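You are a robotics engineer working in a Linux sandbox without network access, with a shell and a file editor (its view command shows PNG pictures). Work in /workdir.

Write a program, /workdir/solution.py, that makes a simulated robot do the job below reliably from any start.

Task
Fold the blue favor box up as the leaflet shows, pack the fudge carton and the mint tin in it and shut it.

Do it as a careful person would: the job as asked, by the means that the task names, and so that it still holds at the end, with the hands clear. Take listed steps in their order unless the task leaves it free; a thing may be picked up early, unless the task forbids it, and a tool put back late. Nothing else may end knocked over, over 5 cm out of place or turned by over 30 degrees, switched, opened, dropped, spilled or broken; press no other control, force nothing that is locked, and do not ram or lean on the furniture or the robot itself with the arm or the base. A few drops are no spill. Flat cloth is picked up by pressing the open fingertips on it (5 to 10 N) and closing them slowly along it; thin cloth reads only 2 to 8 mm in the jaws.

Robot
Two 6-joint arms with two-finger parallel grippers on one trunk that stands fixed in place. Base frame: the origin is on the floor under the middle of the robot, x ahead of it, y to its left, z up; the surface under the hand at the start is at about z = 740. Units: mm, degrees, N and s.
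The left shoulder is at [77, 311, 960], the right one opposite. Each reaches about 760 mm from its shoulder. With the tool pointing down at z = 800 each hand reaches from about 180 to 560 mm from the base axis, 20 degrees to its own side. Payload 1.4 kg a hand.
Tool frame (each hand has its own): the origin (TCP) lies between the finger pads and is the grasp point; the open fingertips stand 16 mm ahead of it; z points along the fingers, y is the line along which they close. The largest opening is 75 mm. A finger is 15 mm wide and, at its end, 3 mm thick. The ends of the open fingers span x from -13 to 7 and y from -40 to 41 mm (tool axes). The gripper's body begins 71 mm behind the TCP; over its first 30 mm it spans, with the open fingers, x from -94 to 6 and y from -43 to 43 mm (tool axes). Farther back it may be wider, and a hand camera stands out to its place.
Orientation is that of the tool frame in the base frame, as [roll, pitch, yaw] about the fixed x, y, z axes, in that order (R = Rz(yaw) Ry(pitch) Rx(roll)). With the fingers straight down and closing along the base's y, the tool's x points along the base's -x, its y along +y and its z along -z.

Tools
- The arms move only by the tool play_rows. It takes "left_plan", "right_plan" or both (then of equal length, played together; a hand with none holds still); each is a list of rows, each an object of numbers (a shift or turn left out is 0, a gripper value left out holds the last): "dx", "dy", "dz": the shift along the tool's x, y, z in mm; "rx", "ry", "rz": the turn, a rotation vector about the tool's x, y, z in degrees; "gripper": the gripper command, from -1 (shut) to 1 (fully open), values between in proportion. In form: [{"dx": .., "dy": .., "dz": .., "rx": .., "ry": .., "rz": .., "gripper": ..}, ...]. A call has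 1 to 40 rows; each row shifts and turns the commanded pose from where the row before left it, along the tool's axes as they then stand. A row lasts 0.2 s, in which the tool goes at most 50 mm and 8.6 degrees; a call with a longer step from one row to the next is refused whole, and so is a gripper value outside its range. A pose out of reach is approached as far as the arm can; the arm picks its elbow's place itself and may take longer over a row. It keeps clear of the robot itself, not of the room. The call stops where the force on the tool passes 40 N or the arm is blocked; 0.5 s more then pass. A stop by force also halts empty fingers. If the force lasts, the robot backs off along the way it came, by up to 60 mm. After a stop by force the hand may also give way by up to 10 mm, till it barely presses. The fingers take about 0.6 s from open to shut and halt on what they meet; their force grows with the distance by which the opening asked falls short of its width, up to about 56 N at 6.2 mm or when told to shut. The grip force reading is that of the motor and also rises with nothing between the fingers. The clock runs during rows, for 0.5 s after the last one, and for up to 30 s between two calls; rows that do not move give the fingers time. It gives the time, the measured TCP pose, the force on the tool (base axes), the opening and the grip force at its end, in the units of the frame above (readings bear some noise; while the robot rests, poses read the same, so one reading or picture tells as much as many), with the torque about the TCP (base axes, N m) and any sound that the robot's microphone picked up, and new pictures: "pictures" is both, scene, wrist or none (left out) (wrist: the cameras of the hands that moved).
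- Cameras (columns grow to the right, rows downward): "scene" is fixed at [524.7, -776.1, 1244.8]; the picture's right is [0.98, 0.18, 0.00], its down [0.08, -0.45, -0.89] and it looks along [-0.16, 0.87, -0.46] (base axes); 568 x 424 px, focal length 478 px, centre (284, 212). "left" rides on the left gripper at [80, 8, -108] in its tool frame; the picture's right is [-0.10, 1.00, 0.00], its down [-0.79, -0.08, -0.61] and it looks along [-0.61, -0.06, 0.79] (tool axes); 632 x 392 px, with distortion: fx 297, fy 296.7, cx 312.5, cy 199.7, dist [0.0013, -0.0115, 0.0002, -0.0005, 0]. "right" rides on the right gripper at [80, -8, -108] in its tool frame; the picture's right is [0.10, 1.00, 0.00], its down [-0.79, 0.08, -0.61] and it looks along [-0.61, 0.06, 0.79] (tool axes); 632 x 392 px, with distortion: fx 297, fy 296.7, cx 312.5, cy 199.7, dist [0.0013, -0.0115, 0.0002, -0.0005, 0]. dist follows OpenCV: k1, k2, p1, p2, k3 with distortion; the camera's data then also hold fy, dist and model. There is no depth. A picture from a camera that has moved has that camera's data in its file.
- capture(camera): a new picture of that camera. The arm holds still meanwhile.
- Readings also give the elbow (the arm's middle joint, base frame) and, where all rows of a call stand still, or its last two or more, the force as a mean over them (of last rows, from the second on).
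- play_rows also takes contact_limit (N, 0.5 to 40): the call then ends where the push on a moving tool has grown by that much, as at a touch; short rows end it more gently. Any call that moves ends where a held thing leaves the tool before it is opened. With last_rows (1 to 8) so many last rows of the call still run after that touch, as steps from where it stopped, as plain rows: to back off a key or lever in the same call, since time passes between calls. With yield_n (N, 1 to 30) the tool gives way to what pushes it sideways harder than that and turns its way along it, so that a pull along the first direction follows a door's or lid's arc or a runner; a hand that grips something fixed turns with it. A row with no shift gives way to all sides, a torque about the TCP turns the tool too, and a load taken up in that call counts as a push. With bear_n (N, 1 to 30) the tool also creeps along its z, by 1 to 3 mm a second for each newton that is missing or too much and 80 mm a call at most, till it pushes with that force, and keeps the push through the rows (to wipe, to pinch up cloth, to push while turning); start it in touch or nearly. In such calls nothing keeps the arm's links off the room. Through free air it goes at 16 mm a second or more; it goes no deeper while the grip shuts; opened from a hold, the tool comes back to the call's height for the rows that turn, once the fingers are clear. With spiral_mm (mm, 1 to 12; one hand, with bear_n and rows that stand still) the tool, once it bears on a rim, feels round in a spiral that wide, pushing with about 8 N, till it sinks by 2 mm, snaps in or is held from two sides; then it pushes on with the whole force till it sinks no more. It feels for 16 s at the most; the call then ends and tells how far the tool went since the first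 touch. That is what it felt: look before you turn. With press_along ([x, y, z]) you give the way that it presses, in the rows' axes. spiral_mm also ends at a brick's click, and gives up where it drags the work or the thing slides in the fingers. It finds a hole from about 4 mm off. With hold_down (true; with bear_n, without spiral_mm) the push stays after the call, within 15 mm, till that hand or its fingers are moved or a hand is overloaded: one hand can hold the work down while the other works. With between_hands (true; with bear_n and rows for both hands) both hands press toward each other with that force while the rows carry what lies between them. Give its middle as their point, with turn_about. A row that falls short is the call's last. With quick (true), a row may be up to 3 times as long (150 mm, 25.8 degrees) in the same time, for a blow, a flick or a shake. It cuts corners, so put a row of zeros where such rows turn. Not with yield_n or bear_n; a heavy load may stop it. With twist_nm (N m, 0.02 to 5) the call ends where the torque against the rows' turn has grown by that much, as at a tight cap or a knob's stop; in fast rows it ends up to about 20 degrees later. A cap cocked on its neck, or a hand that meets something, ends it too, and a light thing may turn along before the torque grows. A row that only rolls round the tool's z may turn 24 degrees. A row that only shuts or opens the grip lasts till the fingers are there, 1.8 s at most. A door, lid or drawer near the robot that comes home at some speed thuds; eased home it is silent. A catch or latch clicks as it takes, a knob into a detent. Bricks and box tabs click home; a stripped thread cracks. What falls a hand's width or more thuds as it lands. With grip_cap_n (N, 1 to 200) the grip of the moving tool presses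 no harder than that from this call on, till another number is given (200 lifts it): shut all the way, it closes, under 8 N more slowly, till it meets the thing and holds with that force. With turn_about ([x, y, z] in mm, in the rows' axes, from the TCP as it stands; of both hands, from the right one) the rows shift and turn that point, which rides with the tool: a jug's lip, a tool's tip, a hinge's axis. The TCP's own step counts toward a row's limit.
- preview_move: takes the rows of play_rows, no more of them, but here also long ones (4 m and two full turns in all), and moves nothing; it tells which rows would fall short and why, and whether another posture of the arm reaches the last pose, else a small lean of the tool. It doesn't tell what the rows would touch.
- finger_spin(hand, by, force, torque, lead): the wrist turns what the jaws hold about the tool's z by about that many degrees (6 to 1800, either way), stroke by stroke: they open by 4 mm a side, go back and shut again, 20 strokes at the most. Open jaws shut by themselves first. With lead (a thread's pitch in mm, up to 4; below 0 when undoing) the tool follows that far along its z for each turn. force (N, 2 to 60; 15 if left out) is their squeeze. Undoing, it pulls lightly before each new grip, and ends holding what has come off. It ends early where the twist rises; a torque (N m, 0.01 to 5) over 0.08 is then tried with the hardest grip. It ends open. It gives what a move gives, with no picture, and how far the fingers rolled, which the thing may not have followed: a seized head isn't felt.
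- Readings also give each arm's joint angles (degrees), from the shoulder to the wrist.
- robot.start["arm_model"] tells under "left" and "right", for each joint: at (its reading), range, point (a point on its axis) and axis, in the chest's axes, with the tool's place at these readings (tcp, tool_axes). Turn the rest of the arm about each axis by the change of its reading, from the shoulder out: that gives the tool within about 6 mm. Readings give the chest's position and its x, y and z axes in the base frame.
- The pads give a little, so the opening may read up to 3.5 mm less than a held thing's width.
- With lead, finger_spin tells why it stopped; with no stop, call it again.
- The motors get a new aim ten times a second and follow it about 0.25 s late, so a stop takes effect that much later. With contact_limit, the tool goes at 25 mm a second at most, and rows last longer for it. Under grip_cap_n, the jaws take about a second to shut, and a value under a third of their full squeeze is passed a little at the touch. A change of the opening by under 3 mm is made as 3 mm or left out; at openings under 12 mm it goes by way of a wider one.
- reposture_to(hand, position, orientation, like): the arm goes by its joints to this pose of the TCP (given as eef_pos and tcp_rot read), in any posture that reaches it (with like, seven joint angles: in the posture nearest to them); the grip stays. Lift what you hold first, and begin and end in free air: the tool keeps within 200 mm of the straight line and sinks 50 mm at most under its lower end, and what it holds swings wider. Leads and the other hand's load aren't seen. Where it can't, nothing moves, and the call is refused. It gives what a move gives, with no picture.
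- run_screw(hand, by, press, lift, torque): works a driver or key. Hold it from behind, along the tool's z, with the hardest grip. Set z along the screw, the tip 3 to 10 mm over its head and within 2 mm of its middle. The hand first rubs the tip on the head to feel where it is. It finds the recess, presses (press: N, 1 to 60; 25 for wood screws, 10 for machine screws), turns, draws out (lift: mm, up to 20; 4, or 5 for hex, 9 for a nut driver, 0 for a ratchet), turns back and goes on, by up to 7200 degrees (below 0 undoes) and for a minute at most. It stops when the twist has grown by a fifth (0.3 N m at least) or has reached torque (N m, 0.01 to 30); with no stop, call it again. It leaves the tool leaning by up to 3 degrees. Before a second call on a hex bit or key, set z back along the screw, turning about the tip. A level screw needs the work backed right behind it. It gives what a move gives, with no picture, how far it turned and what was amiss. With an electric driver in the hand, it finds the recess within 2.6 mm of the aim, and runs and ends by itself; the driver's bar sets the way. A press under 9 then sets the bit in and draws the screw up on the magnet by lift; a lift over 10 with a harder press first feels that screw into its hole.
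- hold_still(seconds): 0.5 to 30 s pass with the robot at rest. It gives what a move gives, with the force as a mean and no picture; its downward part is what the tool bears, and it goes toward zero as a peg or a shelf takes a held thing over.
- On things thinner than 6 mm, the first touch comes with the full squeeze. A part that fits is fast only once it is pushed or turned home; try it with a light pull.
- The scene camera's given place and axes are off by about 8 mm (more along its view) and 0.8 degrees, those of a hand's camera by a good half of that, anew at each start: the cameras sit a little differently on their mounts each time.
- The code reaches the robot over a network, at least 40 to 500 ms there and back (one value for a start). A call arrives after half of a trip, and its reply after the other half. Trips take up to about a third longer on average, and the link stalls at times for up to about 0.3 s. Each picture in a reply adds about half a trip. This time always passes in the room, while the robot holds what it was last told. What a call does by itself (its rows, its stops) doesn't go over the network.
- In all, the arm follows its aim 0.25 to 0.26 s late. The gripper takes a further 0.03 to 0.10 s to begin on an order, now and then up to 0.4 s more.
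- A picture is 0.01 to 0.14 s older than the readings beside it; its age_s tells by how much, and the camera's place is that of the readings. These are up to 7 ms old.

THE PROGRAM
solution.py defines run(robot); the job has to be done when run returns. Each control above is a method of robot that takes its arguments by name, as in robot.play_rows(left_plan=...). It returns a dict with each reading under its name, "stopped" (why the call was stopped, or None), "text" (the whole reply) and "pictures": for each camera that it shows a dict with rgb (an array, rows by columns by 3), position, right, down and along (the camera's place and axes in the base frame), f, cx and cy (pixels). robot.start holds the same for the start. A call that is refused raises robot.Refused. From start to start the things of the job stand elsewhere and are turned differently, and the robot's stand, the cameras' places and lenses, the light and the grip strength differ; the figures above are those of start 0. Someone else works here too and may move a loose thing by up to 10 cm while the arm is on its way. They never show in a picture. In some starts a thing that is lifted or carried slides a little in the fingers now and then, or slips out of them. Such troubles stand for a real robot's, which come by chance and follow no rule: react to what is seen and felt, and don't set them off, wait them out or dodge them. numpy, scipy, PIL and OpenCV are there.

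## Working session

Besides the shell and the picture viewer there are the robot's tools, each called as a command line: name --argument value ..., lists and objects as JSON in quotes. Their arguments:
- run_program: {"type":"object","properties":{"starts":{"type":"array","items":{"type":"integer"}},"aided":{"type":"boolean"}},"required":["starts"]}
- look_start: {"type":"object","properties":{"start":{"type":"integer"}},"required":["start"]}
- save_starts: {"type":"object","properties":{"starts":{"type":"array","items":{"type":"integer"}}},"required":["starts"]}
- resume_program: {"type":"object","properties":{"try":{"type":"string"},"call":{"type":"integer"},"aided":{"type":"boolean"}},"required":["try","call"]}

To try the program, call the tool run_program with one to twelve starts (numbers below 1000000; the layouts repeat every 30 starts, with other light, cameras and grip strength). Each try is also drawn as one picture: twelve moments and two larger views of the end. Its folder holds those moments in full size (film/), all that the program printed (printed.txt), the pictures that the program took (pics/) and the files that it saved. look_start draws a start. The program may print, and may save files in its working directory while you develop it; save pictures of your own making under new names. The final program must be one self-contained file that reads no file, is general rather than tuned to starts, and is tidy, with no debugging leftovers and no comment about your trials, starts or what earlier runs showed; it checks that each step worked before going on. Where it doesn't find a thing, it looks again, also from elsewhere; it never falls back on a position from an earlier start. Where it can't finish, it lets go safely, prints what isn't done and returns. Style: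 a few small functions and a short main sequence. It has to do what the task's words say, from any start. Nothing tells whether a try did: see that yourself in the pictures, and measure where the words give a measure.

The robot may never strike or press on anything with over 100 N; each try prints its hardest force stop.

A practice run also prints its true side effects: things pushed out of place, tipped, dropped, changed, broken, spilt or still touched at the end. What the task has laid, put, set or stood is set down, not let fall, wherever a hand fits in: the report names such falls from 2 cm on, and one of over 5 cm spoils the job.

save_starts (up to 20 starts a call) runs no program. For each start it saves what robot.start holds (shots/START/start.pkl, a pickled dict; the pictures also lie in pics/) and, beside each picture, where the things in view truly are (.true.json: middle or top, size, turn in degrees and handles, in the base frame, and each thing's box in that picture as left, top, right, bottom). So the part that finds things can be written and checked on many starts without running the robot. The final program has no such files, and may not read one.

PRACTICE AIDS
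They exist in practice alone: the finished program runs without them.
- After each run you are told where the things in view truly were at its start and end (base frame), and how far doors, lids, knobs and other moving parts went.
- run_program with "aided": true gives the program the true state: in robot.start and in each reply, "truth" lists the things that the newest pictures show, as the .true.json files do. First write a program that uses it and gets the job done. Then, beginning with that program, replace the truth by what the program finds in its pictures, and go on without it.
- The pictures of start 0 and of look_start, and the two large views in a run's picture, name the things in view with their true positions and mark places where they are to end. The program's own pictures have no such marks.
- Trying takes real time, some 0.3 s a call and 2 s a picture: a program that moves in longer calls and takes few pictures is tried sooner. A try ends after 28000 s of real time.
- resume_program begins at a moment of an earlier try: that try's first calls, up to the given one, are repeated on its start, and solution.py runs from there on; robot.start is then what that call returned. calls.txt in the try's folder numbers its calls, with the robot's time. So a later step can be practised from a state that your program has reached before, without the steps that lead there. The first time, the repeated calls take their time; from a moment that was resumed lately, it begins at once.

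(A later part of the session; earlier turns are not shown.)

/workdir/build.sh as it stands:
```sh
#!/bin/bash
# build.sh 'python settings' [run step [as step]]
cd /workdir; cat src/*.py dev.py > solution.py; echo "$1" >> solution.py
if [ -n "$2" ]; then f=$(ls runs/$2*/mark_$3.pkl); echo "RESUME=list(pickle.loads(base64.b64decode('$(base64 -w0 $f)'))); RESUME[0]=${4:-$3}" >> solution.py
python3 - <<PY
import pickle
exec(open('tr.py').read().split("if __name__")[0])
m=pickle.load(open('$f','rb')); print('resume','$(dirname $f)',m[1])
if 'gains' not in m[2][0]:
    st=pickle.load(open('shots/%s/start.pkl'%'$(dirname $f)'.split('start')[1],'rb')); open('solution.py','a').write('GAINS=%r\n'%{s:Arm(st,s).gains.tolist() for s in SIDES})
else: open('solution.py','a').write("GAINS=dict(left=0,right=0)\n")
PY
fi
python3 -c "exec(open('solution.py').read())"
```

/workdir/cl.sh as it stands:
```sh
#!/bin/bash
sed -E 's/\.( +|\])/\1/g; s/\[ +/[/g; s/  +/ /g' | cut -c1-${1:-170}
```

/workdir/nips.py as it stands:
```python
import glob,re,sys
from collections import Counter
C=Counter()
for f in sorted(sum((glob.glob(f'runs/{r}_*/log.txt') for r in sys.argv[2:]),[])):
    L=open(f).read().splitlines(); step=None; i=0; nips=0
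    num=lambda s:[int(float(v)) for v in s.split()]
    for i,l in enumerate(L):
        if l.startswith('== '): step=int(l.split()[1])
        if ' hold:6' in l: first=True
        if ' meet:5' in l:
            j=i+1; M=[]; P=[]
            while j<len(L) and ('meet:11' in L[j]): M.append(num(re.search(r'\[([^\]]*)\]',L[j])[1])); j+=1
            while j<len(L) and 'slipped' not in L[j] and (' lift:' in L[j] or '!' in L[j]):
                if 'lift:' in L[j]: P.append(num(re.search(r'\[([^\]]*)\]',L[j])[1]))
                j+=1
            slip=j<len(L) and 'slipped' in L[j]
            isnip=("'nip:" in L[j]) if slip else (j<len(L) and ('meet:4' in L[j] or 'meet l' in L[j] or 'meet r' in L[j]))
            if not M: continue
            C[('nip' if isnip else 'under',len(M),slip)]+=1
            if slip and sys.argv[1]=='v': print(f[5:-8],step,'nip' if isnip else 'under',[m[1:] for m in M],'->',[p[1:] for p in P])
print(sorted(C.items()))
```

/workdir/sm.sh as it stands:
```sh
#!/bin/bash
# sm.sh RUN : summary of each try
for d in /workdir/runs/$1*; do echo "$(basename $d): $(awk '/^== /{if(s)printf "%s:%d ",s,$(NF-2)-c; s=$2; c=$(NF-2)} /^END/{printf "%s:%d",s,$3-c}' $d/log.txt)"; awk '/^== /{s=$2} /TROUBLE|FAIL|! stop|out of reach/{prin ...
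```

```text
truly, at the start (base frame, mm): blue favor box middle [394.0, -85.0, 741.0], turned 134.0 degrees; fudge carton middle [442.0, 228.0, 749.0], turned 127.0 degrees; blue favor box inside top [393.0, -86.0, 743.0], turned 134.0 degrees; mint tin middle [461.0, -410.0, 749.0], turned 97.0 degrees; blue favor box right front ear middle [379.0, 56.0, 741.0], turned to -0.0 degrees (shut 90.0, open 0.0); blue favor box right side middle [316.0, -4.0, 741.0], turned to -0.0 degrees (shut 90.0, open 0.0); blue favor box right back ear middle [254.0, -65.0, 741.0], turned to 0.0 degrees (shut 90.0, open 0.0); blue favor box front wall middle [457.0, -24.0, 741.0], turned to -0.0 degrees (shut 90.0, open 0.0); blue favor box wall top middle [478.0, -4.0, 741.0], turned to -0.0 degrees (shut 90.0, open 0.0); blue favor box inner wall middle [498.0, 16.0, 741.0], turned to -0.0 degrees (shut 90.0, open 0.0); blue favor box back wall middle [331.0, -146.0, 741.0], turned to -0.0 degrees (shut 90.0, open 0.0); blue favor box right lid wing middle [201.0, -133.0, 741.0], turned to 0.0 degrees (shut 90.0, open 0.0); blue favor box left front ear middle [535.0, -105.0, 741.0], turned to -0.0 degrees (shut 90.0, open 0.0); blue favor box left side middle [472.0, -166.0, 741.0], turned to -0.0 degrees (shut 90.0, open 0.0); blue favor box lid middle [273.0, -203.0, 741.0], turned to -0.0 degrees (shut 90.0, open 0.0); blue favor box left lid wing middle [341.0, -277.0, 741.0], turned to 0.0 degrees (shut 90.0, open 0.0)
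truly, at the end (base frame, mm): blue favor box middle [371.0, 44.0, 741.0], turned -172.0 degrees; blue favor box wall top middle [363.0, 102.0, 792.0], turned to 93.8 degrees (shut 90.0, open 0.0); blue favor box front wall middle [362.0, 105.0, 767.0], turned to 89.5 degrees (shut 90.0, open 0.0); blue favor box inner wall middle [363.0, 98.0, 767.0], turned to 85.4 degrees (shut 90.0, open 0.0); blue favor box lid flap middle [364.0, 93.0, 767.0], turned to 85.2 degrees (shut 90.0, open 0.0); blue favor box back wall middle [380.0, -18.0, 767.0], turned to 87.7 degrees (shut 90.0, open 0.0); blue favor box lid middle [372.0, 37.0, 790.0], turned to 94.5 degrees (shut 90.0, open 0.0); blue favor box left lid wing middle [452.0, 50.0, 772.0], turned to 92.4 degrees (shut 90.0, open 0.0); blue favor box left side middle [457.0, 56.0, 767.0], turned to 89.7 degrees (shut 90.0, open 0.0); blue favor box right lid wing middle [292.0, 27.0, 772.0], turned to 93.4 degrees (shut 90.0, open 0.0); blue favor box right side middle [286.0, 32.0, 767.0], turned to 90.4 degrees (shut 90.0, open 0.0); leaflet middle [797.0, -203.0, 873.0], turned -102.0 degrees
truly, parts that move: blue favor box right front ear turns from 90 (shut) to 0 (open) degrees: -0 at the start, -63.8 to 150.7 on the way, 89.6 at the end; blue favor box right side turns from 90 (shut) to 0 (open) degrees: -0 at the start, -0 to 157.4 on the way, 90.4 at the end; blue favor box right back ear turns from 90 (shut) to 0 (open) degrees: 0 at the start, -67.3 to 150.7 on the way, 89.5 at the end; blue favor box front wall turns from 90 (shut) to 0 (open) degrees: -0 at the start, -0.1 to 90.5 on the way, 89.5 at the end; blue favor box wall top turns from 90 (shut) to 0 (open) degrees: -0 at the start, -0 to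 98.7 on the way, 93.8 at the end; blue favor box inner wall turns from 90 (shut) to 0 (open) degrees: -0 at the start, -0.9 to 111.8 on the way, 85.4 at the end; blue favor box back wall turns from 90 (shut) to 0 (open) degrees: -0 at the start, -7.1 to 90.5 on the way, 87.7 at the end; blue favor box right lid wing turns from 90 (shut) to 0 (open) degrees: 0 at the start, 0 to 158.5 on the way, 93.4 at the end
The box is folded, packed and shut.

start 353: the program ran to its end; ended at 1511 s after 608 calls; force stops 0; side effects: none; picture: runs/143_start353/film.png
truly, at the start (base frame, mm): blue favor box middle [421.0, -100.0, 741.0], turned -95.0 degrees; fudge carton middle [422.0, 177.0, 749.0], turned -165.0 degrees; blue favor box inside top [423.0, -100.0, 743.0], turned -95.0 degrees; mint tin middle [344.0, -394.0, 749.0], turned -97.0 degrees; blue favor box left front ear middle [344.0, 20.0, 741.0], turned to -0.0 degrees (shut 90.0, open 0.0); blue favor box inner wall middle [277.0, -87.0, 741.0], turned to -0.0 degrees (shut 90.0, open 0.0); blue favor box wall top middle [306.0, -89.0, 741.0], turned to -0.0 degrees (shut 90.0, open 0.0); blue favor box front wall middle [334.0, -92.0, 741.0], turned to -0.0 degrees (shut 90.0, open 0.0); blue favor box right front ear middle [324.0, -203.0, 741.0], turned to -0.0 degrees (shut 90.0, open 0.0); blue favor box left side middle [431.0, 12.0, 741.0], turned to -0.0 degrees (shut 90.0, open 0.0); blue favor box right side middle [411.0, -211.0, 741.0], turned to -0.0 degrees (shut 90.0, open 0.0); blue favor box right back ear middle [498.0, -219.0, 741.0], turned to 0.0 degrees (shut 90.0, open 0.0); blue favor box left back ear middle [518.0, 4.0, 741.0], turned to 0.0 degrees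 (shut 90.0, open 0.0); blue favor box back wall middle [508.0, -108.0, 741.0], turned to -0.0 degrees (shut 90.0, open 0.0); blue favor box right lid wing middle [584.0, -215.0, 741.0], turned to 0.0 degrees (shut 90.0, open 0.0); blue favor box left lid wing middle [602.0, -15.0, 741.0], turned to 0.0 degrees (shut 90.0, open 0.0)
truly, at the end (base frame, mm): blue favor box wall top middle [354.0, 107.0, 793.0], turned to 87.2 degrees (shut 90.0, open 0.0); blue favor box front wall middle [354.0, 110.0, 767.0], turned to 89.4 degrees (shut 90.0, open 0.0); blue favor box inner wall middle [354.0, 103.0, 768.0], turned to 92.0 degrees (shut 90.0, open 0.0); blue favor box back wall middle [369.0, -13.0, 767.0], turned to 87.7 degrees (shut 90.0, open 0.0); blue favor box lid middle [362.0, 42.0, 789.0], turned to 95.6 degrees (shut 90.0, open 0.0); blue favor box left side middle [447.0, 60.0, 767.0], turned to 91.3 degrees (shut 90.0, open 0.0); blue favor box right lid wing middle [282.0, 33.0, 770.0], turned to 93.7 degrees (shut 90.0, open 0.0); blue favor box right side middle [276.0, 38.0, 767.0], turned to 89.9 degrees (shut 90.0, open 0.0)
truly, parts that move: blue favor box left front ear turns from 90 (shut) to 0 (open) degrees: -0 at the start, -63.2 to 150.3 on the way, 89.6 at the end; blue favor box inner wall turns from 90 (shut) to 0 (open) degrees: -0 at the start, -0.3 to 111.3 on the way, 92 at the end; blue favor box wall top turns from 90 (shut) to 0 (open) degrees: -0 at the start, -0 to 98.8 on the way, 87.2 at the end; blue favor box front wall turns from 90 (shut) to 0 (open) degrees: -0 at the start, -0.1 to 90.5 on the way, 89.4 at the end; blue favor box right front ear turns from 90 (shut) to 0 (open) degrees: -0 at the start, -63.1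 to 150.1 on the way, 89.6 at the end; blue favor box left side turns from 90 (shut) to 0 (open) degrees: -0 at the start, -0 to 157.2 on the way, 91.3 at the end; blue favor box right side turns from 90 (shut) to 0 (open) degrees: -0 at the start, -0 to 156.7 on the way, 89.9 at the end; blue favor box right back ear turns from 90 (shut) to 0 (open) degrees: 0 at the start, -64.5 to 149.2 on the way, 89.5 at the end
The box is folded, packed and shut.

start 354: the program ran to its end; ended at 1412 s after 576 calls; force stops 0; side effects: none; picture: runs/143_start354/film.png
truly, at the start (base frame, mm): blue favor box middle [419.0, -89.0, 741.0], turned -107.0 degrees; fudge carton middle [453.0, 126.0, 749.0], turned 150.0 degrees; blue favor box inside top [421.0, -89.0, 743.0], turned -107.0 degrees; mint tin middle [429.0, -415.0, 749.0], turned 37.0 degrees; blue favor box right front ear middle [302.0, -170.0, 741.0], turned to -0.0 degrees (shut 90.0, open 0.0); blue favor box right side middle [386.0, -196.0, 741.0], turned to -0.0 degrees (shut 90.0, open 0.0); blue favor box right back ear middle [469.0, -221.0, 741.0], turned to 0.0 degrees (shut 90.0, open 0.0); blue favor box front wall middle [336.0, -63.0, 741.0], turned to -0.0 degrees (shut 90.0, open 0.0); blue favor box wall top middle [308.0, -54.0, 741.0], turned to -0.0 degrees (shut 90.0, open 0.0); blue favor box inner wall middle [281.0, -46.0, 741.0], turned to -0.0 degrees (shut 90.0, open 0.0); blue favor box back wall middle [502.0, -114.0, 741.0], turned to -0.0 degrees (shut 90.0, open 0.0); blue favor box right lid wing middle [554.0, -236.0, 741.0], turned to 0.0 degrees (shut 90.0, open 0.0); blue favor box lid middle [581.0, -139.0, 741.0], turned to -0.0 degrees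 (shut 90.0, open 0.0); blue favor box left front ear middle [369.0, 44.0, 741.0], turned to -0.0 degrees (shut 90.0, open 0.0); blue favor box left side middle [452.0, 18.0, 741.0], turned to -0.0 degrees (shut 90.0, open 0.0); blue favor box left back ear middle [535.0, -7.0, 741.0], turned to 0.0 degrees (shut 90.0, open 0.0)
truly, at the end (base frame, mm): blue favor box wall top middle [356.0, 100.0, 793.0], turned to 87.8 degrees (shut 90.0, open 0.0); blue favor box front wall middle [355.0, 104.0, 767.0], turned to 89.4 degrees (shut 90.0, open 0.0); blue favor box inner wall middle [357.0, 97.0, 768.0], turned to 91.4 degrees (shut 90.0, open 0.0); blue favor box lid flap middle [357.0, 92.0, 768.0], turned to 85.7 degrees (shut 90.0, open 0.0); blue favor box back wall middle [374.0, -19.0, 767.0], turned to 87.6 degrees (shut 90.0, open 0.0); blue favor box lid middle [366.0, 36.0, 791.0], turned to 94.0 degrees (shut 90.0, open 0.0); blue favor box left lid wing middle [445.0, 50.0, 772.0], turned to 94.9 degrees (shut 90.0, open 0.0); blue favor box left side middle [451.0, 56.0, 767.0], turned to 89.5 degrees (shut 90.0, open 0.0); blue favor box right lid wing middle [286.0, 25.0, 772.0], turned to 93.5 degrees (shut 90.0, open 0.0); blue favor box right side middle [279.0, 29.0, 767.0], turned to 90.1 degrees (shut 90.0, open 0.0)
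truly, parts that move: blue favor box right front ear turns from 90 (shut) to 0 (open) degrees: -0 at the start, -63.3 to 151.3 on the way, 89.6 at the end; blue favor box right side turns from 90 (shut) to 0 (open) degrees: -0 at the start, -0 to 157.3 on the way, 90.1 at the end; blue favor box right back ear turns from 90 (shut) to 0 (open) degrees: 0 at the start, -66.9 to 149.4 on the way, 89.5 at the end; blue favor box front wall turns from 90 (shut) to 0 (open) degrees: -0 at the start, -0 to 90.6 on the way, 89.4 at the end; blue favor box wall top turns from 90 (shut) to 0 (open) degrees: -0 at the start, -0 to 98.8 on the way, 87.8 at the end; blue favor box inner wall turns from 90 (shut) to 0 (open) degrees: -0 at the start, -0.8 to 111 on the way, 91.4 at the end; blue favor box back wall turns from 90 (shut) to 0 (open) degrees: -0 at the start, -8 to 90.5 on the way, 87.6 at the end; blue favor box right lid wing turns from 90 (shut) to 0 (open) degrees: 0 at the start, 0 to 157.7 on the way, 93.5 at the end
The box is folded, packed and shut.

start 355: the program ran to its end; ended at 1406 s after 595 calls; force stops 0; side effects: none; picture: runs/143_start355/film.png
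truly, at the start (base frame, mm): blue favor box middle [318.0, -47.0, 741.0], turned -67.0 degrees; fudge carton middle [383.0, 246.0, 749.0], turned -106.0 degrees; blue favor box inside top [320.0, -47.0, 743.0], turned -67.0 degrees; mint tin middle [549.0, -161.0, 749.0], turned 174.0 degrees; blue favor box left side middle [275.0, 56.0, 741.0], turned to -0.0 degrees (shut 90.0, open 0.0); blue favor box left front ear middle [195.0, 23.0, 741.0], turned to -0.0 degrees (shut 90.0, open 0.0); blue favor box left back ear middle [356.0, 89.0, 741.0], turned to 0.0 degrees (shut 90.0, open 0.0); blue favor box front wall middle [238.0, -81.0, 741.0], turned to -0.0 degrees (shut 90.0, open 0.0); blue favor box back wall middle [399.0, -14.0, 741.0], turned to -0.0 degrees (shut 90.0, open 0.0); blue favor box wall top middle [211.0, -92.0, 741.0], turned to -0.0 degrees (shut 90.0, open 0.0); blue favor box left lid wing middle [439.0, 112.0, 741.0], turned to 0.0 degrees (shut 90.0, open 0.0); blue favor box inner wall middle [185.0, -103.0, 741.0], turned to -0.0 degrees (shut 90.0, open 0.0); blue favor box lid middle [475.0, 18.0, 741.0], turned to -0.0 degrees (shut 90.0, open 0.0); blue favor box right front ear middle [280.0, -184.0, 741.0], turned to -0.0 degrees (shut 90.0, open 0.0); blue favor box right side middle [361.0, -151.0, 741.0], turned to -0.0 degrees (shut 90.0, open 0.0); blue favor box right back ear middle [441.0, -117.0, 741.0], turned to 0.0 degrees (shut 90.0, open 0.0)
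truly, at the end (base frame, mm): blue favor box wall top middle [352.0, 109.0, 793.0], turned to 86.4 degrees (shut 90.0, open 0.0); blue favor box front wall middle [351.0, 112.0, 767.0], turned to 89.5 degrees (shut 90.0, open 0.0); blue favor box inner wall middle [352.0, 105.0, 768.0], turned to 93.0 degrees (shut 90.0, open 0.0); blue favor box lid flap middle [353.0, 100.0, 768.0], turned to 85.7 degrees (shut 90.0, open 0.0); blue favor box back wall middle [368.0, -11.0, 767.0], turned to 87.6 degrees (shut 90.0, open 0.0); blue favor box lid middle [360.0, 44.0, 791.0], turned to 93.9 degrees (shut 90.0, open 0.0); blue favor box left lid wing middle [441.0, 57.0, 772.0], turned to 91.5 degrees (shut 90.0, open 0.0); blue favor box left side middle [445.0, 62.0, 767.0], turned to 91.3 degrees (shut 90.0, open 0.0); blue favor box right lid wing middle [279.0, 35.0, 772.0], turned to 91.4 degrees (shut 90.0, open 0.0); blue favor box right side middle [274.0, 39.0, 767.0], turned to 90.5 degrees (shut 90.0, open 0.0); leaflet middle [758.0, -222.0, 873.0], turned -99.0 degrees
truly, parts that move: blue favor box left side turns from 90 (shut) to 0 (open) degrees: -0 at the start, -0 to 156.7 on the way, 91.3 at the end; blue favor box left front ear turns from 90 (shut) to 0 (open) degrees: -0 at the start, -62.9 to 150.2 on the way, 89.6 at the end; blue favor box left back ear turns from 90 (shut) to 0 (open) degrees: 0 at the start, -64.4 to 147.7 on the way, 89.5 at the end; blue favor box front wall turns from 90 (shut) to 0 (open) degrees: -0 at the start, -0 to 90.5 on the way, 89.5 at the end; blue favor box back wall turns from 90 (shut) to 0 (open) degrees: -0 at the start, -3.7 to 90.5 on the way, 87.6 at the end; blue favor box wall top turns from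 90 (shut) to 0 (open) degrees: -0 at the start, -0 to 98.7 on the way, 86.4 at the end; blue favor box left lid wing turns from 90 (shut) to 0 (open) degrees: 0 at the start, 0 to 155.2 on the way, 91.5 at the end; blue favor box inner wall turns from 90 (shut) to 0 (open) degrees: -0 at the start, -0.7 to 111.7 on the way, 93 at the end
The box is folded, packed and shut.

start 356: the program ran to its end; ended at 1263 s after 567 calls; force stops 0; side effects: none; picture: runs/143_start356/film.png
truly, at the start (base frame, mm): blue favor box middle [516.0, -263.0, 741.0], turned 38.0 degrees; fudge carton middle [521.0, 154.0, 749.0], turned -57.0 degrees; blue favor box inside top [515.0, -262.0, 743.0], turned 38.0 degrees; mint tin middle [454.0, -521.0, 749.0], turned 0.0 degrees; blue favor box left back ear middle [374.0, -264.0, 741.0], turned to 0.0 degrees (shut 90.0, open 0.0); blue favor box left lid wing middle [331.0, -190.0, 741.0], turned to 0.0 degrees (shut 90.0, open 0.0); blue favor box left side middle [428.0, -332.0, 741.0], turned to -0.0 degrees (shut 90.0, open 0.0); blue favor box lid middle [412.0, -130.0, 741.0], turned to -0.0 degrees (shut 90.0, open 0.0); blue favor box back wall middle [462.0, -195.0, 741.0], turned to -0.0 degrees (shut 90.0, open 0.0); blue favor box lid flap middle [364.0, -69.0, 741.0], turned to 0.0 degrees (shut 90.0, open 0.0); blue favor box left front ear middle [481.0, -401.0, 741.0], turned to -0.0 degrees (shut 90.0, open 0.0); blue favor box front wall middle [570.0, -332.0, 741.0], turned to -0.0 degrees (shut 90.0, open 0.0); blue favor box right lid wing middle [489.0, -66.0, 741.0], turned to 0.0 degrees (shut 90.0, open 0.0); blue favor box right back ear middle [551.0, -126.0, 741.0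], turned to 0.0 degrees (shut 90.0, open 0.0); blue favor box wall top middle [587.0, -355.0, 741.0], turned to -0.0 degrees (shut 90.0, open 0.0); blue favor box right side middle [604.0, -194.0, 741.0], turned to -0.0 degrees (shut 90.0, open 0.0)
truly, at the end (base frame, mm): blue favor box wall top middle [359.0, 110.0, 793.0], turned to 86.9 degrees (shut 90.0, open 0.0); blue favor box front wall middle [359.0, 113.0, 767.0], turned to 89.4 degrees (shut 90.0, open 0.0); blue favor box lid flap middle [360.0, 101.0, 770.0], turned to 86.6 degrees (shut 90.0, open 0.0); blue favor box inner wall middle [360.0, 106.0, 768.0], turned to 92.2 degrees (shut 90.0, open 0.0); blue favor box back wall middle [373.0, -11.0, 767.0], turned to 87.6 degrees (shut 90.0, open 0.0); blue favor box lid middle [367.0, 44.0, 792.0], turned to 93.1 degrees (shut 90.0, open 0.0); blue favor box left side middle [451.0, 61.0, 767.0], turned to 91.1 degrees (shut 90.0, open 0.0); blue favor box right lid wing middle [286.0, 38.0, 773.0], turned to 92.7 degrees (shut 90.0, open 0.0); blue favor box right side middle [280.0, 41.0, 767.0], turned to 89.4 degrees (shut 90.0, open 0.0)
truly, parts that move: blue favor box left back ear turns from 90 (shut) to 0 (open) degrees: 0 at the start, -60.3 to 148.2 on the way, 89.5 at the end; blue favor box left lid wing turns from 90 (shut) to 0 (open) degrees: 0 at the start, 0 to 161.9 on the way, 95.5 at the end; blue favor box left side turns from 90 (shut) to 0 (open) degrees: -0 at the start, -0 to 155.5 on the way, 91.1 at the end; blue favor box lid turns from 90 (shut) to 0 (open) degrees: -0 at the start, -0.1 to 93.1 on the way, 93.1 at the end; blue favor box back wall turns from 90 (shut) to 0 (open) degrees: -0 at the start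, -4.2 to 90.5 on the way, 87.6 at the end; blue favor box lid flap turns from 90 (shut) to 0 (open) degrees: 0 at the start, 0 to 105.1 on the way, 86.6 at the end; blue favor box left front ear turns from 90 (shut) to 0 (open) degrees: -0 at the start, -60.4 to 150.6 on the way, 89.6 at the end; blue favor box front wall turns from 90 (shut) to 0 (open) degrees: -0 at the start, -0 to 90.6 on the way, 89.4 at the end
The box is folded, packed and shut.

start 357: the program ran to its end; ended at 1404 s after 636 calls; force stops 0; side effects: none; picture: runs/143_start357/film.png
truly, at the start (base frame, mm): blue favor box middle [508.0, -181.0, 741.0], turned -14.0 degrees; fudge carton middle [382.0, 238.0, 749.0], turned 67.0 degrees; blue favor box inside top [509.0, -179.0, 743.0], turned -14.0 degrees; mint tin middle [406.0, -452.0, 749.0], turned 121.0 degrees; blue favor box left front ear middle [379.0, -239.0, 741.0], turned to -0.0 degrees (shut 90.0, open 0.0); blue favor box inner wall middle [474.0, -321.0, 741.0], turned to -0.0 degrees (shut 90.0, open 0.0); blue favor box wall top middle [481.0, -293.0, 741.0], turned to -0.0 degrees (shut 90.0, open 0.0); blue favor box front wall middle [487.0, -265.0, 741.0], turned to -0.0 degrees (shut 90.0, open 0.0); blue favor box left side middle [399.0, -154.0, 741.0], turned to -0.0 degrees (shut 90.0, open 0.0); blue favor box left back ear middle [420.0, -70.0, 741.0], turned to 0.0 degrees (shut 90.0, open 0.0); blue favor box left lid wing middle [451.0, 10.0, 741.0], turned to 0.0 degrees (shut 90.0, open 0.0); blue favor box right front ear middle [596.0, -292.0, 741.0], turned to -0.0 degrees (shut 90.0, open 0.0); blue favor box back wall middle [529.0, -96.0, 741.0], turned to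 -0.0 degrees (shut 90.0, open 0.0); blue favor box right side middle [617.0, -207.0, 741.0], turned to -0.0 degrees (shut 90.0, open 0.0); blue favor box lid middle [548.0, -16.0, 741.0], turned to -0.0 degrees (shut 90.0, open 0.0); blue favor box lid flap middle [567.0, 59.0, 741.0], turned to 0.0 degrees (shut 90.0, open 0.0)
truly, at the end (base frame, mm): blue favor box middle [360.0, 49.0, 741.0], turned -172.0 degrees; blue favor box wall top middle [352.0, 107.0, 792.0], turned to 93.9 degrees (shut 90.0, open 0.0); blue favor box front wall middle [351.0, 110.0, 767.0], turned to 89.5 degrees (shut 90.0, open 0.0); blue favor box inner wall middle [352.0, 103.0, 767.0], turned to 85.3 degrees (shut 90.0, open 0.0); blue favor box lid flap middle [353.0, 98.0, 768.0], turned to 85.6 degrees (shut 90.0, open 0.0); blue favor box lid middle [361.0, 42.0, 791.0], turned to 94.1 degrees (shut 90.0, open 0.0); blue favor box back wall middle [368.0, -14.0, 767.0], turned to 87.6 degrees (shut 90.0, open 0.0); blue favor box left side middle [445.0, 60.0, 767.0], turned to 91.0 degrees (shut 90.0, open 0.0); blue favor box right lid wing middle [279.0, 33.0, 772.0], turned to 91.0 degrees (shut 90.0, open 0.0); blue favor box right side middle [274.0, 37.0, 767.0], turned to 89.8 degrees (shut 90.0, open 0.0)
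truly, parts that move: blue favor box left front ear turns from 90 (shut) to 0 (open) degrees: -0 at the start, -63.1 to 150.6 on the way, 89.6 at the end; blue favor box inner wall turns from 90 (shut) to 0 (open) degrees: -0 at the start, -1.6 to 102.6 on the way, 85.3 at the end; blue favor box wall top turns from 90 (shut) to 0 (open) degrees: -0 at the start, -0 to 98.6 on the way, 93.9 at the end; blue favor box front wall turns from 90 (shut) to 0 (open) degrees: -0 at the start, -0.1 to 90.6 on the way, 89.5 at the end; blue favor box left side turns from 90 (shut) to 0 (open) degrees: -0 at the start, -0 to 157.3 on the way, 91 at the end; blue favor box left back ear turns from 90 (shut) to 0 (open) degrees: 0 at the start, -66.9 to 146.9 on the way, 89.5 at the end; blue favor box left lid wing turns from 90 (shut) to 0 (open) degrees: 0 at the start, 0 to 159.7 on the way, 94.1 at the end; blue favor box right front ear turns from 90 (shut) to 0 (open) degrees: -0 at the start, -44.4 to 150.3 on the way, 89.6 at the end
Trouble while trying to fold the front wall, wall top, inner wall: the panel slipped off the finger
Trouble while trying to pack the mint tin: the mint tin is not in the right hand
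The box is folded, packed and shut.

start 358: the program ran to its end; ended at 1328 s after 610 calls; force stops 0; side effects: none; picture: runs/143_start358/film.png
truly, at the start (base frame, mm): blue favor box middle [442.0, 2.0, 741.0], turned 127.0 degrees; fudge carton middle [284.0, 235.0, 749.0], turned 10.0 degrees; blue favor box inside top [441.0, 1.0, 743.0], turned 127.0 degrees; mint tin middle [287.0, -307.0, 749.0], turned 6.0 degrees; blue favor box right side middle [374.0, 91.0, 741.0], turned to -0.0 degrees (shut 90.0, open 0.0); blue favor box right back ear middle [305.0, 39.0, 741.0], turned to 0.0 degrees (shut 90.0, open 0.0); blue favor box lid middle [307.0, -101.0, 741.0], turned to -0.0 degrees (shut 90.0, open 0.0); blue favor box right front ear middle [444.0, 144.0, 741.0], turned to -0.0 degrees (shut 90.0, open 0.0); blue favor box lid flap middle [246.0, -147.0, 741.0], turned to 0.0 degrees (shut 90.0, open 0.0); blue favor box right lid wing middle [244.0, -22.0, 741.0], turned to 0.0 degrees (shut 90.0, open 0.0); blue favor box left lid wing middle [366.0, -182.0, 741.0], turned to 0.0 degrees (shut 90.0, open 0.0); blue favor box back wall middle [373.0, -51.0, 741.0], turned to -0.0 degrees (shut 90.0, open 0.0); blue favor box left back ear middle [441.0, -140.0, 741.0], turned to 0.0 degrees (shut 90.0, open 0.0); blue favor box front wall middle [512.0, 55.0, 741.0], turned to -0.0 degrees (shut 90.0, open 0.0); blue favor box wall top middle [535.0, 72.0, 741.0], turned to -0.0 degrees (shut 90.0, open 0.0); blue favor box inner wall middle [557.0, 90.0, 741.0], turned to -0.0 degrees (shut 90.0, open 0.0)
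truly, at the end (base frame, mm): blue favor box wall top middle [363.0, 107.0, 793.0], turned to 84.9 degrees (shut 90.0, open 0.0); blue favor box front wall middle [362.0, 110.0, 767.0], turned to 89.5 degrees (shut 90.0, open 0.0); blue favor box inner wall middle [363.0, 103.0, 768.0], turned to 94.3 degrees (shut 90.0, open 0.0); blue favor box lid flap middle [364.0, 99.0, 769.0], turned to 85.9 degrees (shut 90.0, open 0.0); blue favor box back wall middle [379.0, -13.0, 767.0], turned to 87.6 degrees (shut 90.0, open 0.0); blue favor box lid middle [372.0, 42.0, 791.0], turned to 93.8 degrees (shut 90.0, open 0.0); blue favor box left lid wing middle [452.0, 55.0, 772.0], turned to 91.4 degrees (shut 90.0, open 0.0); blue favor box left side middle [456.0, 60.0, 767.0], turned to 90.4 degrees (shut 90.0, open 0.0); blue favor box right lid wing middle [290.0, 34.0, 772.0], turned to 90.7 degrees (shut 90.0, open 0.0); blue favor box right side middle [285.0, 38.0, 767.0], turned to 89.5 degrees (shut 90.0, open 0.0); leaflet middle [770.0, -30.0, 873.0], turned -94.0 degrees
truly, parts that move: blue favor box right side turns from 90 (shut) to 0 (open) degrees: -0 at the start, -0 to 155.4 on the way, 89.5 at the end; blue favor box right back ear turns from 90 (shut) to 0 (open) degrees: 0 at the start, -59.6 to 149.1 on the way, 89.4 at the end; blue favor box lid turns from 90 (shut) to 0 (open) degrees: -0 at the start, -0.1 to 93.8 on the way, 93.8 at the end; blue favor box right front ear turns from 90 (shut) to 0 (open) degrees: -0 at the start, -59.6 to 149.7 on the way, 89.6 at the end; blue favor box lid flap turns from 90 (shut) to 0 (open) degrees: 0 at the start, 0 to 104 on the way, 85.9 at the end; blue favor box right lid wing turns from 90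 (shut) to 0 (open) degrees: 0 at the start, 0 to 154.3 on the way, 90.7 at the end; blue favor box left lid wing turns from 90 (shut) to 0 (open) degrees: 0 at the start, 0 to 155.3 on the way, 91.4 at the end; blue favor box back wall turns from 90 (shut) to 0 (open) degrees: -0 at the start, -6.1 to 90.5 on the way, 87.6 at the end
Trouble while trying to fold the left side: the panel slipped off the finger
Trouble while trying to fold the left lid wing: the panel slipped off the finger
The box is folded, packed and shut.

start 359: the program ran to its end; ended at 1690 s after 681 calls; force stops 0; side effects: none; picture: runs/143_start359/film.png
truly, at the start (base frame, mm): blue favor box middle [419.0, 151.0, 741.0], turned -99.0 degrees; fudge carton middle [554.0, 345.0, 749.0], turned 145.0 degrees; blue favor box inside top [420.0, 150.0, 743.0], turned -99.0 degrees; mint tin middle [524.0, -52.0, 749.0], turned -173.0 degrees; blue favor box left front ear middle [349.0, 274.0, 741.0], turned to -0.0 degrees (shut 90.0, open 0.0); blue favor box inner wall middle [276.0, 172.0, 741.0], turned to -0.0 degrees (shut 90.0, open 0.0); blue favor box wall top middle [304.0, 168.0, 741.0], turned to -0.0 degrees (shut 90.0, open 0.0); blue favor box front wall middle [332.0, 164.0, 741.0], turned to -0.0 degrees (shut 90.0, open 0.0); blue favor box left side middle [435.0, 261.0, 741.0], turned to -0.0 degrees (shut 90.0, open 0.0); blue favor box right front ear middle [315.0, 53.0, 741.0], turned to -0.0 degrees (shut 90.0, open 0.0); blue favor box left back ear middle [521.0, 248.0, 741.0], turned to 0.0 degrees (shut 90.0, open 0.0); blue favor box back wall middle [505.0, 137.0, 741.0], turned to -0.0 degrees (shut 90.0, open 0.0); blue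 favor box right side middle [402.0, 40.0, 741.0], turned to -0.0 degrees (shut 90.0, open 0.0); blue favor box left lid wing middle [604.0, 224.0, 741.0], turned to 0.0 degrees (shut 90.0, open 0.0); blue favor box right back ear middle [487.0, 27.0, 741.0], turned to 0.0 degrees (shut 90.0, open 0.0); blue favor box lid middle [586.0, 125.0, 741.0], turned to -0.0 degrees (shut 90.0, open 0.0)
truly, at the end (base frame, mm): blue favor box wall top middle [349.0, 113.0, 793.0], turned to 86.3 degrees (shut 90.0, open 0.0); blue favor box front wall middle [349.0, 116.0, 767.0], turned to 89.4 degrees (shut 90.0, open 0.0); blue favor box lid flap middle [351.0, 104.0, 770.0], turned to 86.6 degrees (shut 90.0, open 0.0); blue favor box inner wall middle [350.0, 109.0, 768.0], turned to 92.9 degrees (shut 90.0, open 0.0); blue favor box back wall middle [365.0, -8.0, 767.0], turned to 87.5 degrees (shut 90.0, open 0.0); blue favor box lid middle [358.0, 47.0, 792.0], turned to 93.1 degrees (shut 90.0, open 0.0); blue favor box left lid wing middle [439.0, 60.0, 773.0], turned to 90.6 degrees (shut 90.0, open 0.0); blue favor box left side middle [443.0, 66.0, 767.0], turned to 90.0 degrees (shut 90.0, open 0.0); blue favor box right lid wing middle [277.0, 40.0, 773.0], turned to 91.8 degrees (shut 90.0, open 0.0); blue favor box right side middle [271.0, 43.0, 767.0], turned to 89.4 degrees (shut 90.0, open 0.0)
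truly, parts that move: blue favor box left front ear turns from 90 (shut) to 0 (open) degrees: -0 at the start, -28.4 to 149.3 on the way, 89.6 at the end; blue favor box inner wall turns from 90 (shut) to 0 (open) degrees: -0 at the start, -1.6 to 112 on the way, 92.9 at the end; blue favor box wall top turns from 90 (shut) to 0 (open) degrees: -0 at the start, -0 to 98.5 on the way, 86.3 at the end; blue favor box front wall turns from 90 (shut) to 0 (open) degrees: -0 at the start, -0.1 to 90.6 on the way, 89.4 at the end; blue favor box left side turns from 90 (shut) to 0 (open) degrees: -0 at the start, -0 to 146.9 on the way, 90 at the end; blue favor box right front ear turns from 90 (shut) to 0 (open) degrees: -0 at the start, -64.7 to 149.8 on the way, 89.6 at the end; blue favor box left back ear turns from 90 (shut) to 0 (open) degrees: 0 at the start, -28.3 to 149 on the way, 89.5 at the end; blue favor box back wall turns from 90 (shut) to 0 (open) degrees: -0 at the start, -4.7 to 90.5 on the way, 87.5 at the end
Trouble while trying to fold the lid flap: the panel slipped off the finger
Trouble while trying to fold the lid flap: the panel slipped off the finger
The box is folded, packed and shut.

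start 360: the program ran to its end; ended at 1545 s after 642 calls; force stops 0; side effects: none; picture: runs/143_start360/film.png
truly, at the start (base frame, mm): blue favor box middle [403.0, -22.0, 741.0], turned 106.0 degrees; fudge carton middle [449.0, 230.0, 749.0], turned -125.0 degrees; blue favor box inside top [401.0, -22.0, 743.0], turned 106.0 degrees; mint tin middle [407.0, -253.0, 749.0], turned -165.0 degrees; red plug middle [440.0, -845.0, 747.0], turned -90.0 degrees; blue favor box left lid wing middle [264.0, -165.0, 741.0], turned to 0.0 degrees (shut 90.0, open 0.0); blue favor box left back ear middle [349.0, -153.0, 741.0], turned to 0.0 degrees (shut 90.0, open 0.0)
truly, at the end (base frame, mm): blue favor box wall top middle [363.0, 116.0, 793.0], turned to 87.5 degrees (shut 90.0, open 0.0); blue favor box front wall middle [363.0, 119.0, 767.0], turned to 89.4 degrees (shut 90.0, open 0.0); blue favor box inner wall middle [364.0, 112.0, 768.0], turned to 91.7 degrees (shut 90.0, open 0.0); blue favor box lid flap middle [364.0, 108.0, 769.0], turned to 86.0 degrees (shut 90.0, open 0.0); blue favor box back wall middle [378.0, -5.0, 767.0], turned to 87.6 degrees (shut 90.0, open 0.0); blue favor box lid middle [371.0, 51.0, 791.0], turned to 93.7 degrees (shut 90.0, open 0.0); blue favor box left lid wing middle [452.0, 63.0, 772.0], turned to 90.0 degrees (shut 90.0, open 0.0); blue favor box left side middle [456.0, 68.0, 767.0], turned to 90.5 degrees (shut 90.0, open 0.0); blue favor box right lid wing middle [291.0, 43.0, 773.0], turned to 96.1 degrees (shut 90.0, open 0.0); blue favor box right side middle [284.0, 47.0, 767.0], turned to 89.5 degrees (shut 90.0, open 0.0); leaflet middle [789.0, 63.0, 873.0], turned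 -73.0 degrees
truly, parts that move: blue favor box left lid wing turns from 90 (shut) to 0 (open) degrees: 0 at the start, 0 to 151.8 on the way, 90 at the end; blue favor box left back ear turns from 90 (shut) to 0 (open) degrees: 0 at the start, -27.9 to 149.4 on the way, 89.5 at the end; blue favor box left side turns from 90 (shut) to 0 (open) degrees: -0 at the start, -0 to 146.8 on the way, 90.5 at the end; blue favor box right side turns from 90 (shut) to 0 (open) degrees: -0 at the start, -0 to 147.7 on the way, 89.5 at the end; blue favor box right front ear turns from 90 (shut) to 0 (open) degrees: -0 at the start, -31.8 to 150.1 on the way, 89.6 at the end; blue favor box back wall turns from 90 (shut) to 0 (open) degrees: -0 at the start, -2.5 to 90.5 on the way, 87.6 at the end; blue favor box right back ear turns from 90 (shut) to 0 (open) degrees: 0 at the start, -31.8 to 147.3 on the way, 89.4 at the end; blue favor box left front ear turns from 90 (shut) to 0 (open) degrees: -0 at the start, -27.9 to 150.3 on the way, 89.6 at the end
Trouble while trying to set the fudge carton aside: the fudge carton is not where it was
Trouble while trying to fold the left side: the panel slipped off the finger
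Trouble while trying to fold the left lid wing: the panel slipped off the finger
Trouble while trying to fold the lid flap: the panel slipped off the finger
The box is folded, packed and shut.
```

```bash
cd /workdir && ./sm.sh 143
```

```text
143_start334: 1:10 2:27 3:27 4:49 5:41 6:42 7:18 8:81 9:18 10:30 11:59 12:32 13:57 14:24 15:39 16:28 17:39
 s8 ! stop stopped in row 8 (left hand): the held thing left the tool; the commanded pose is now the measured one
 s14 ! stop stopped in row 3 (left hand): the force on the tool passed its limit at 40 N (the readings are from after the stop); the commanded pose is now the measured on
 s14 TROUBLE #507 stopped in row 3 (left hand): the force on the tool passed its limit at 40 N (the readings are from after the stop); the commanded pose is now the measu
143_start350: 1:10 2:23 3:25 4:74 5:40 6:42 7:18 8:65 9:18 10:18 11:56 12:32 13:66 14:21 15:27 16:28 17:39
 s13 TROUBLE #459 the panel slipped off the finger ['step:1336', 'fold_flap:1055', 'crease:1037', 'nip:993', 'lift:987']
143_start351: 1:10 2:23 3:4 4:72 5:59 6:42 7:18 8:91 9:18 10:18 11:75 12:43 13:77 14:21 15:27 16:28 17:39
 s5 TROUBLE #122 the panel slipped off the finger ['step:1336', 'fold_side:1046', 'crease:1037', 'nip:993', 'lift:987']
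 s8 TROUBLE #244 the panel slipped off the finger ['step:1336', 'fold_front:1176', 'lift_front:1092', 'nip:993', 'lift:987']
 s11 TROUBLE #392 the panel slipped off the finger ['step:1336', 'fold_wing:1051', 'crease:1037', 'nip:993', 'lift:987']
 s11 ! ('left hand out of reach, approached as far as the arm can: row 12 (row 12: the arm would meet the other arm; short by 17.0 mm and 0.0 degrees)', [('left', [24.9, 
 s11 ! ('right hand out of reach, approached as far as the arm can: row 1 (row 1: the arm would meet the other arm; short by 9.0 mm and 2.0 degrees)', [('left', [24.9, 28
 s12 TROUBLE #443 the panel slipped off the finger ['step:1336', 'fold_wing:1051', 'crease:1037', 'nip:993', 'lift:987']
 s13 TROUBLE #511 the panel slipped off the finger ['step:1336', 'fold_flap:1055', 'crease:1037', 'nip:993', 'lift:987']
143_start352: 1:10 2:27 3:6 4:54 5:43 6:42 7:18 8:67 9:18 10:30 11:56 12:32 13:58 14:21 15:27 16:30 17:39
143_start353: 1:10 2:23 3:4 4:83 5:40 6:42 7:18 8:70 9:18 10:30 11:57 12:33 13:57 14:21 15:27 16:36 17:39
143_start354: 1:10 2:23 3:6 4:69 5:41 6:42 7:18 8:68 9:18 10:18 11:57 12:32 13:57 14:21 15:27 16:30 17:39
143_start355: 1:10 2:27 3:23 4:72 5:41 6:42 7:18 8:67 9:18 10:18 11:56 12:31 13:57 14:21 15:27 16:28 17:39
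143_start356: 1:10 2:23 3:4 4:60 5:38 6:42 7:18 8:70 9:18 10:18 11:60 12:32 13:59 14:21 15:27 16:28 17:39
 s1 #10 calibrate l FAIL 0.33 [511 -264 -53] err [-5 -1 -1] 2s
 s1 #10 calibrate l FAIL 0.53 [511 -265 -53] err [-5 -2 -1] 2s
 s1 #10 calibrate l FAIL 0.00 [511 -265 -53] err [-5 -2 -1] 2s
143_start357: 1:10 2:25 3:4 4:74 5:39 6:42 7:20 8:90 9:18 10:32 11:57 12:32 13:59 14:21 15:27 16:47 17:39
 s8 TROUBLE #230 the panel slipped off the finger ['step:1336', 'fold_front:1176', 'lift_front:1092', 'nip:993', 'lift:987']
 s16 TROUBLE #563 the mint tin is not in the right hand ['pack:1233', 'pick:811', 'check_held:818']
143_start358: 1:10 2:25 3:25 4:69 5:40 6:42 7:18 8:70 9:18 10:18 11:73 12:32 13:55 14:21 15:27 16:28 17:39
 s4 TROUBLE #85 the panel slipped off the finger ['step:1336', 'fold_side:1046', 'crease:1037', 'nip:993', 'lift:987']
 s11 TROUBLE #371 the panel slipped off the finger ['step:1336', 'fold_wing:1051', 'crease:1037', 'nip:993', 'lift:987']
143_start359: 1:10 2:25 3:25 4:94 5:45 6:42 7:20 8:67 9:18 10:30 11:58 12:32 13:100 14:21 15:27 16:28 17:39
 s13 TROUBLE #506 the panel slipped off the finger ['step:1336', 'fold_flap:1055', 'crease:1037', 'nip:993', 'lift:987']
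 s13 TROUBLE #527 the panel slipped off the finger ['step:1336', 'fold_flap:1055', 'crease:1037', 'nip:993', 'lift:987']
143_start360: 1:10 2:40 3:27 4:71 5:40 6:42 7:18 8:71 9:18 10:18 11:73 12:32 13:67 14:21 15:27 16:28 17:39
 s2 TROUBLE #21 the fudge carton is not where it was ['set_aside:852', 'pick:813']
 s4 TROUBLE #102 the panel slipped off the finger ['step:1336', 'fold_side:1046', 'crease:1037', 'nip:993', 'lift:987']
 s11 TROUBLE #391 the panel slipped off the finger ['step:1336', 'fold_wing:1051', 'crease:1037', 'nip:993', 'lift:987']
 s13 TROUBLE #498 the panel slipped off the finger ['step:1336', 'fold_flap:1055', 'crease:1037', 'nip:993', 'lift:987']
```

```bash
cd /workdir && for r in $(ls runs | cut -d_ -f1 | sort -u | awk '$1>=100'); do n=$(ls -d runs/${r}_* | wc -l); [ $n -ge 5 ] && echo "$r n=$n $(for d in runs/${r}_*; do printf '%s:%s ' ${d##*start} $(grep -c slipped $d/printed.txt); done)"; done; python3 nips.py v 143 | cut -c1-250
```

```text
107 n=6 17:1 18:0 19:1 20:0 25:1 26:0 
109 n=6 21:0 23:0 24:0 27:0 28:1 29:2 
116 n=8 24:0 30:0 31:0 32:0 33:0 34:0 35:2 36:0 
117 n=8 37:0 38:1 39:0 43:4 46:0 49:0 52:0 59:3 
120 n=7 39:0 40:1 41:0 45:0 46:0 49:1 50:0 
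121 n=6 200:0 201:1 202:0 203:2 204:2 205:1 
129 n=10 300:1 301:0 302:2 303:0 304:0 305:0 306:2 307:1 308:0 309:0 
130 n=10 301:0 310:2 311:0 312:0 313:1 314:0 315:7 316:1 317:0 318:0 
131 n=10 409:0 410:0 411:1 412:0 413:0 414:0 415:0 416:0 417:0 418:1 
132 n=6 1:0 19:0 24:0 26:0 7:0 9:0 
137 n=6 302:0 306:0 314:0 315:2 318:0 414:0 
138 n=12 330:0 331:0 333:0 334:0 335:0 337:0 338:4 339:0 340:5 341:3 342:2 349:0 
143 n=12 334:0 350:1 351:5 352:0 353:0 354:0 355:0 356:0 357:1 358:2 359:2 360:3 
143_start350 13 nip [[-46, -2], [-42, -2]] -> [[-38, 8], [-36, 13], [-4, 23]]
143_start351 5 nip [[-46, -3]] -> [[-44, 9], [-42, 16], [13, 27]]
143_start351 8 nip [[-110, -1], [-108, -1], [-103, -1]] -> [[-101, 13], [-98, 25], [-93, 35], [-53, 39]]
143_start351 11 nip [[-42, 0]] -> [[-40, 8], [-37, 18], [14, 28]]
143_start351 12 nip [[-41, 0]] -> [[-40, 9], [-36, 20], [5, 27]]
143_start351 13 nip [[-49, -1], [-44, -1]] -> [[-40, 6], [-38, 14], [8, 24]]
143_start357 8 nip [[-111, 0], [-108, 0], [-103, 0]] -> [[-100, 17], [-97, 28], [-92, 39], [-55, 41]]
143_start358 4 nip [[-45, -2]] -> [[-44, 8], [-40, 18], [14, 26]]
143_start358 11 nip [[-41, -1]] -> [[-39, 8], [-19, 21]]
143_start359 13 nip [[-56, -3], [-54, -3], [-50, -2]] -> [[-35, 10], [5, 11]]
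143_start359 13 nip [[-50, -3], [-50, -3], [-49, -3]] -> [[-40, 6], [-37, 14], [7, 20]]
143_start360 4 nip [[-45, -2]] -> [[-44, 5], [-5, 22]]
143_start360 11 nip [[-41, 1]] -> [[-40, 11], [3, 28]]
143_start360 13 nip [[-47, -1], [-45, 0]] -> [[-40, 4], [-38, 12], [-14, 24]]
[(('nip', 1, False), 49), (('nip', 1, True), 7), (('nip', 2, False), 3), (('nip', 2, True), 3), (('nip', 3, False), 17), (('nip', 3, True), 4), (('under', 1, False), 41), (('under', 2, False), 9), (('under', 3, False), 22)]
```

```bash
cd /workdir && awk '/^== /{s=$2} s==14' runs/143_start334/log.txt | ./cl.sh 300; sed -n 500,510p runs/143_start334/calls.txt;  awk '/^== /{s=$2} s==11' runs/143_start351/log.txt | ./cl.sh 330
```

```text
== 14 fold the back wall call 491 t 1131
 #493 step lr ok 0.84 [361 39 98] err [-1 1 0] wt=73/83 iw=82/97 bw=-0/-0 3s
 #495 hold lr ok 0.85 [361 40 98] err [-1 2 0] wt=73/83 iw=82/97 1s
 #499 raise_back r ok 0.75 [361 39 98] err [-1 1 0] wt=73/94 1s
 ! stop stopped in row 3 (left hand): the force on the tool passed its limit at 40 N (the readings are from after the stop); the commanded pose is now the measured one
 TROUBLE #507 stopped in row 3 (left hand): the force on the tool passed its limit at 40 N (the readings are from after the stop); the commanded pose is now the measured one ['step:1336', 'raise_back:1211', '_move:1411', 'move:603', 'play:594']
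 #515 step lr ok 0.66 [355 96 98] err [-1 1 1] wt=73/94 bw=29/30 3s
500 1154.5 s play_rows
501 1155.7 s play_rows
502 1157.4 s play_rows
503 1160.3 s play_rows
504 1163.3 s play_rows
505 1165.2 s play_rows
506 1172.0 s hold_still
507 1173.2 s play_rows
508 1174.8 s play_rows
509 1176.1 s play_rows
510 1179.4 s play_rows
== 11 fold the left lid wing call 355 t 784
 #357 step lr ok 0.93 [371 119 450] err [-5 3 1] wt=75/81 iw=83/98 llw=-2/0 2s
 #360 carry l ok 0.87 [371 118 450] err [-5 2 1] wt=75/81 iw=83/98 0s
 #369 bring lr ok 0.88 [438 51 394] err [-6 2 -0] wt=75/81 iw=84/98 1s
 #372 carry l ok 0.86 [438 50 394] err [-6 1 -0] wt=75/81 iw=84/98 0s
 #381 bring lr ok 0.90 [485 4 361] err [-7 1 1] wt=75/81 iw=85/98 1s
 #383 hold lr ok 0.83 [486 5 361] err [-6 2 1] wt=75/81 iw=85/98 1s
 386 meet:4 r[2 -60 29] d[2 -0 -1] w56 F[0 -0 2] BOX[115 -114 0 -89]
 #387 meet r ok 0.81 [485 6 360] err [-7 3 0] wt=75/81 iw=85/98 1s
 388 meet:5 r[-1 -63 -1] d[-1 -3 -1] w56 F[1 -1 12] 
 389 meet:11 r[-1 -42 0] d[-1 1 1] w56 F[-4 -9 5] 
 390 lift:16 r[-2 -40 8] d[-2 -1 -4] w57 F[-4 -11 -0] llw=10 
 391 lift:16 r[-2 -37 18] d[-2 -3 -5] w57 F[-4 -13 0] llw=25 
 392 lift:16 r[14 14 28] d[14 44 -1] w56 F[-3 -4 2] llw=7 
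 TROUBLE #392 the panel slipped off the finger ['step:1336', 'fold_wing:1051', 'crease:1037', 'nip:993', 'lift:987']
 ! ('left hand out of reach, approached as far as the arm can: row 12 (row 12: the arm would meet the other arm; short by 17.0 mm and 0.0 degrees)', [('left', [24.9, 28.9, 0.0, 100.5, 45.5, 51.0, 21.2], [24.7, 24.7, 94.9, 54.0, 51.7, 20.6]),
 ('right', [41.6, 36.6, 0.0, 101.5, 37.0, 87.2, 30.5], [41.6, 36.7, 101.5, 37.0, 87.1, 30.6])])
 ! ('right hand out of reach, approached as far as the arm can: row 1 (row 1: the arm would meet the other arm; short by 9.0 mm and 2.0 degrees)', [('left', [24.9, 28.9, 0.0, 100.5, 45.6, 51.0, 21.2], [24.7, 24.7, 94.9, 54.0, 51.7, 20.6]),
 ('right', [41.6, 36.6, 0.0, 101.5, 37.0, 87.2, 30.5], [40.3, 23.5, 86.2, 64.0, 88.3, 29.0])])
 #400 step lr ok 0.88 [486 5 360] err [-5 2 0] wt=75/81 iw=85/98 llw=7/7 2s
 #402 hold lr ok 0.82 [486 4 360] err [-5 1 0] wt=75/81 iw=84/98 1s
 405 meet:4 r[1 -59 27] d[1 0 -3] w56 F[1 -2 2] BOX[-1 0 0 0]
 #406 meet r ok 0.79 [486 5 360] err [-5 2 0] wt=75/81 iw=84/98 1s
 407 meet:5 r[-1 -62 -1] d[-1 -3 -1] w56 F[1 -1 13] 
 408 meet:11 r[-0 -41 -0] d[-0 2 1] w56 F[-4 -9 6] BOX[0 0 -1 0]
 409 lift:16 r[-0 -39 9] d[-0 -0 -3] w57 F[-4 -13 2] llw=19 BOX[0 0 1 0]
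 410 lift:16 r[1 -35 19] d[1 -2 -4] w57 F[-4 -12 2] llw=31 
 411 lift:16 r[1 -32 23] d[1 -3 -3] w57 F[-4 -12 3] llw=38 BOX[0 0 -1 0]
 414 meet:4 r[-2 -57 29] d[-2 2 -1] w56 F[-0 -1 3] llw=18 BOX[0 0 1 0]
 #415 meet r ok 0.80 [485 6 360] err [-6 3 0] wt=75/81 iw=84/98 0s
 416 meet:5 r[-4 -58 -1] d[-4 -0 -1] w56 F[0 -2 12] 
 417 meet:11 r[-5 -40 -0] d[-5 1 0] w56 F[-3 -8 6] BOX[0 0 -1 0]
 418 lift:16 r[-4 -37 9] d[-4 -2 -2] w56 F[-4 -9 1] llw=31 
 419 lift:16 r[-4 -34 15] d[-4 -6 -6] w56 F[0 -5 -5] llw=39 BOX[0 0 1 0]
 420 lift:16 r[-4 -25 24] d[-4 -6 -4] w56 F[1 -4 -4] llw=56 
 421 lift:16 r[-4 -13 30] d[-4 -6 -2] w56 F[-4 -7 -0] llw=74 
 #430 step lr ok 0.86 [486 4 361] err [-5 1 1] wt=75/81 iw=84/98 llw=94/95 2s
```

```bash
cd /workdir && ./build.sh "VERB=3; STOP=14; TRIES=2
_t=Rig.take
def take(self,reply):
    r=_t(self,reply); log('      F',reply['left_ft_force'],reply['right_ft_force'],reply['left_joint angles']); return r
Rig.take=take" 143_start334 14
```

```text
resume runs/143_start334 491
```

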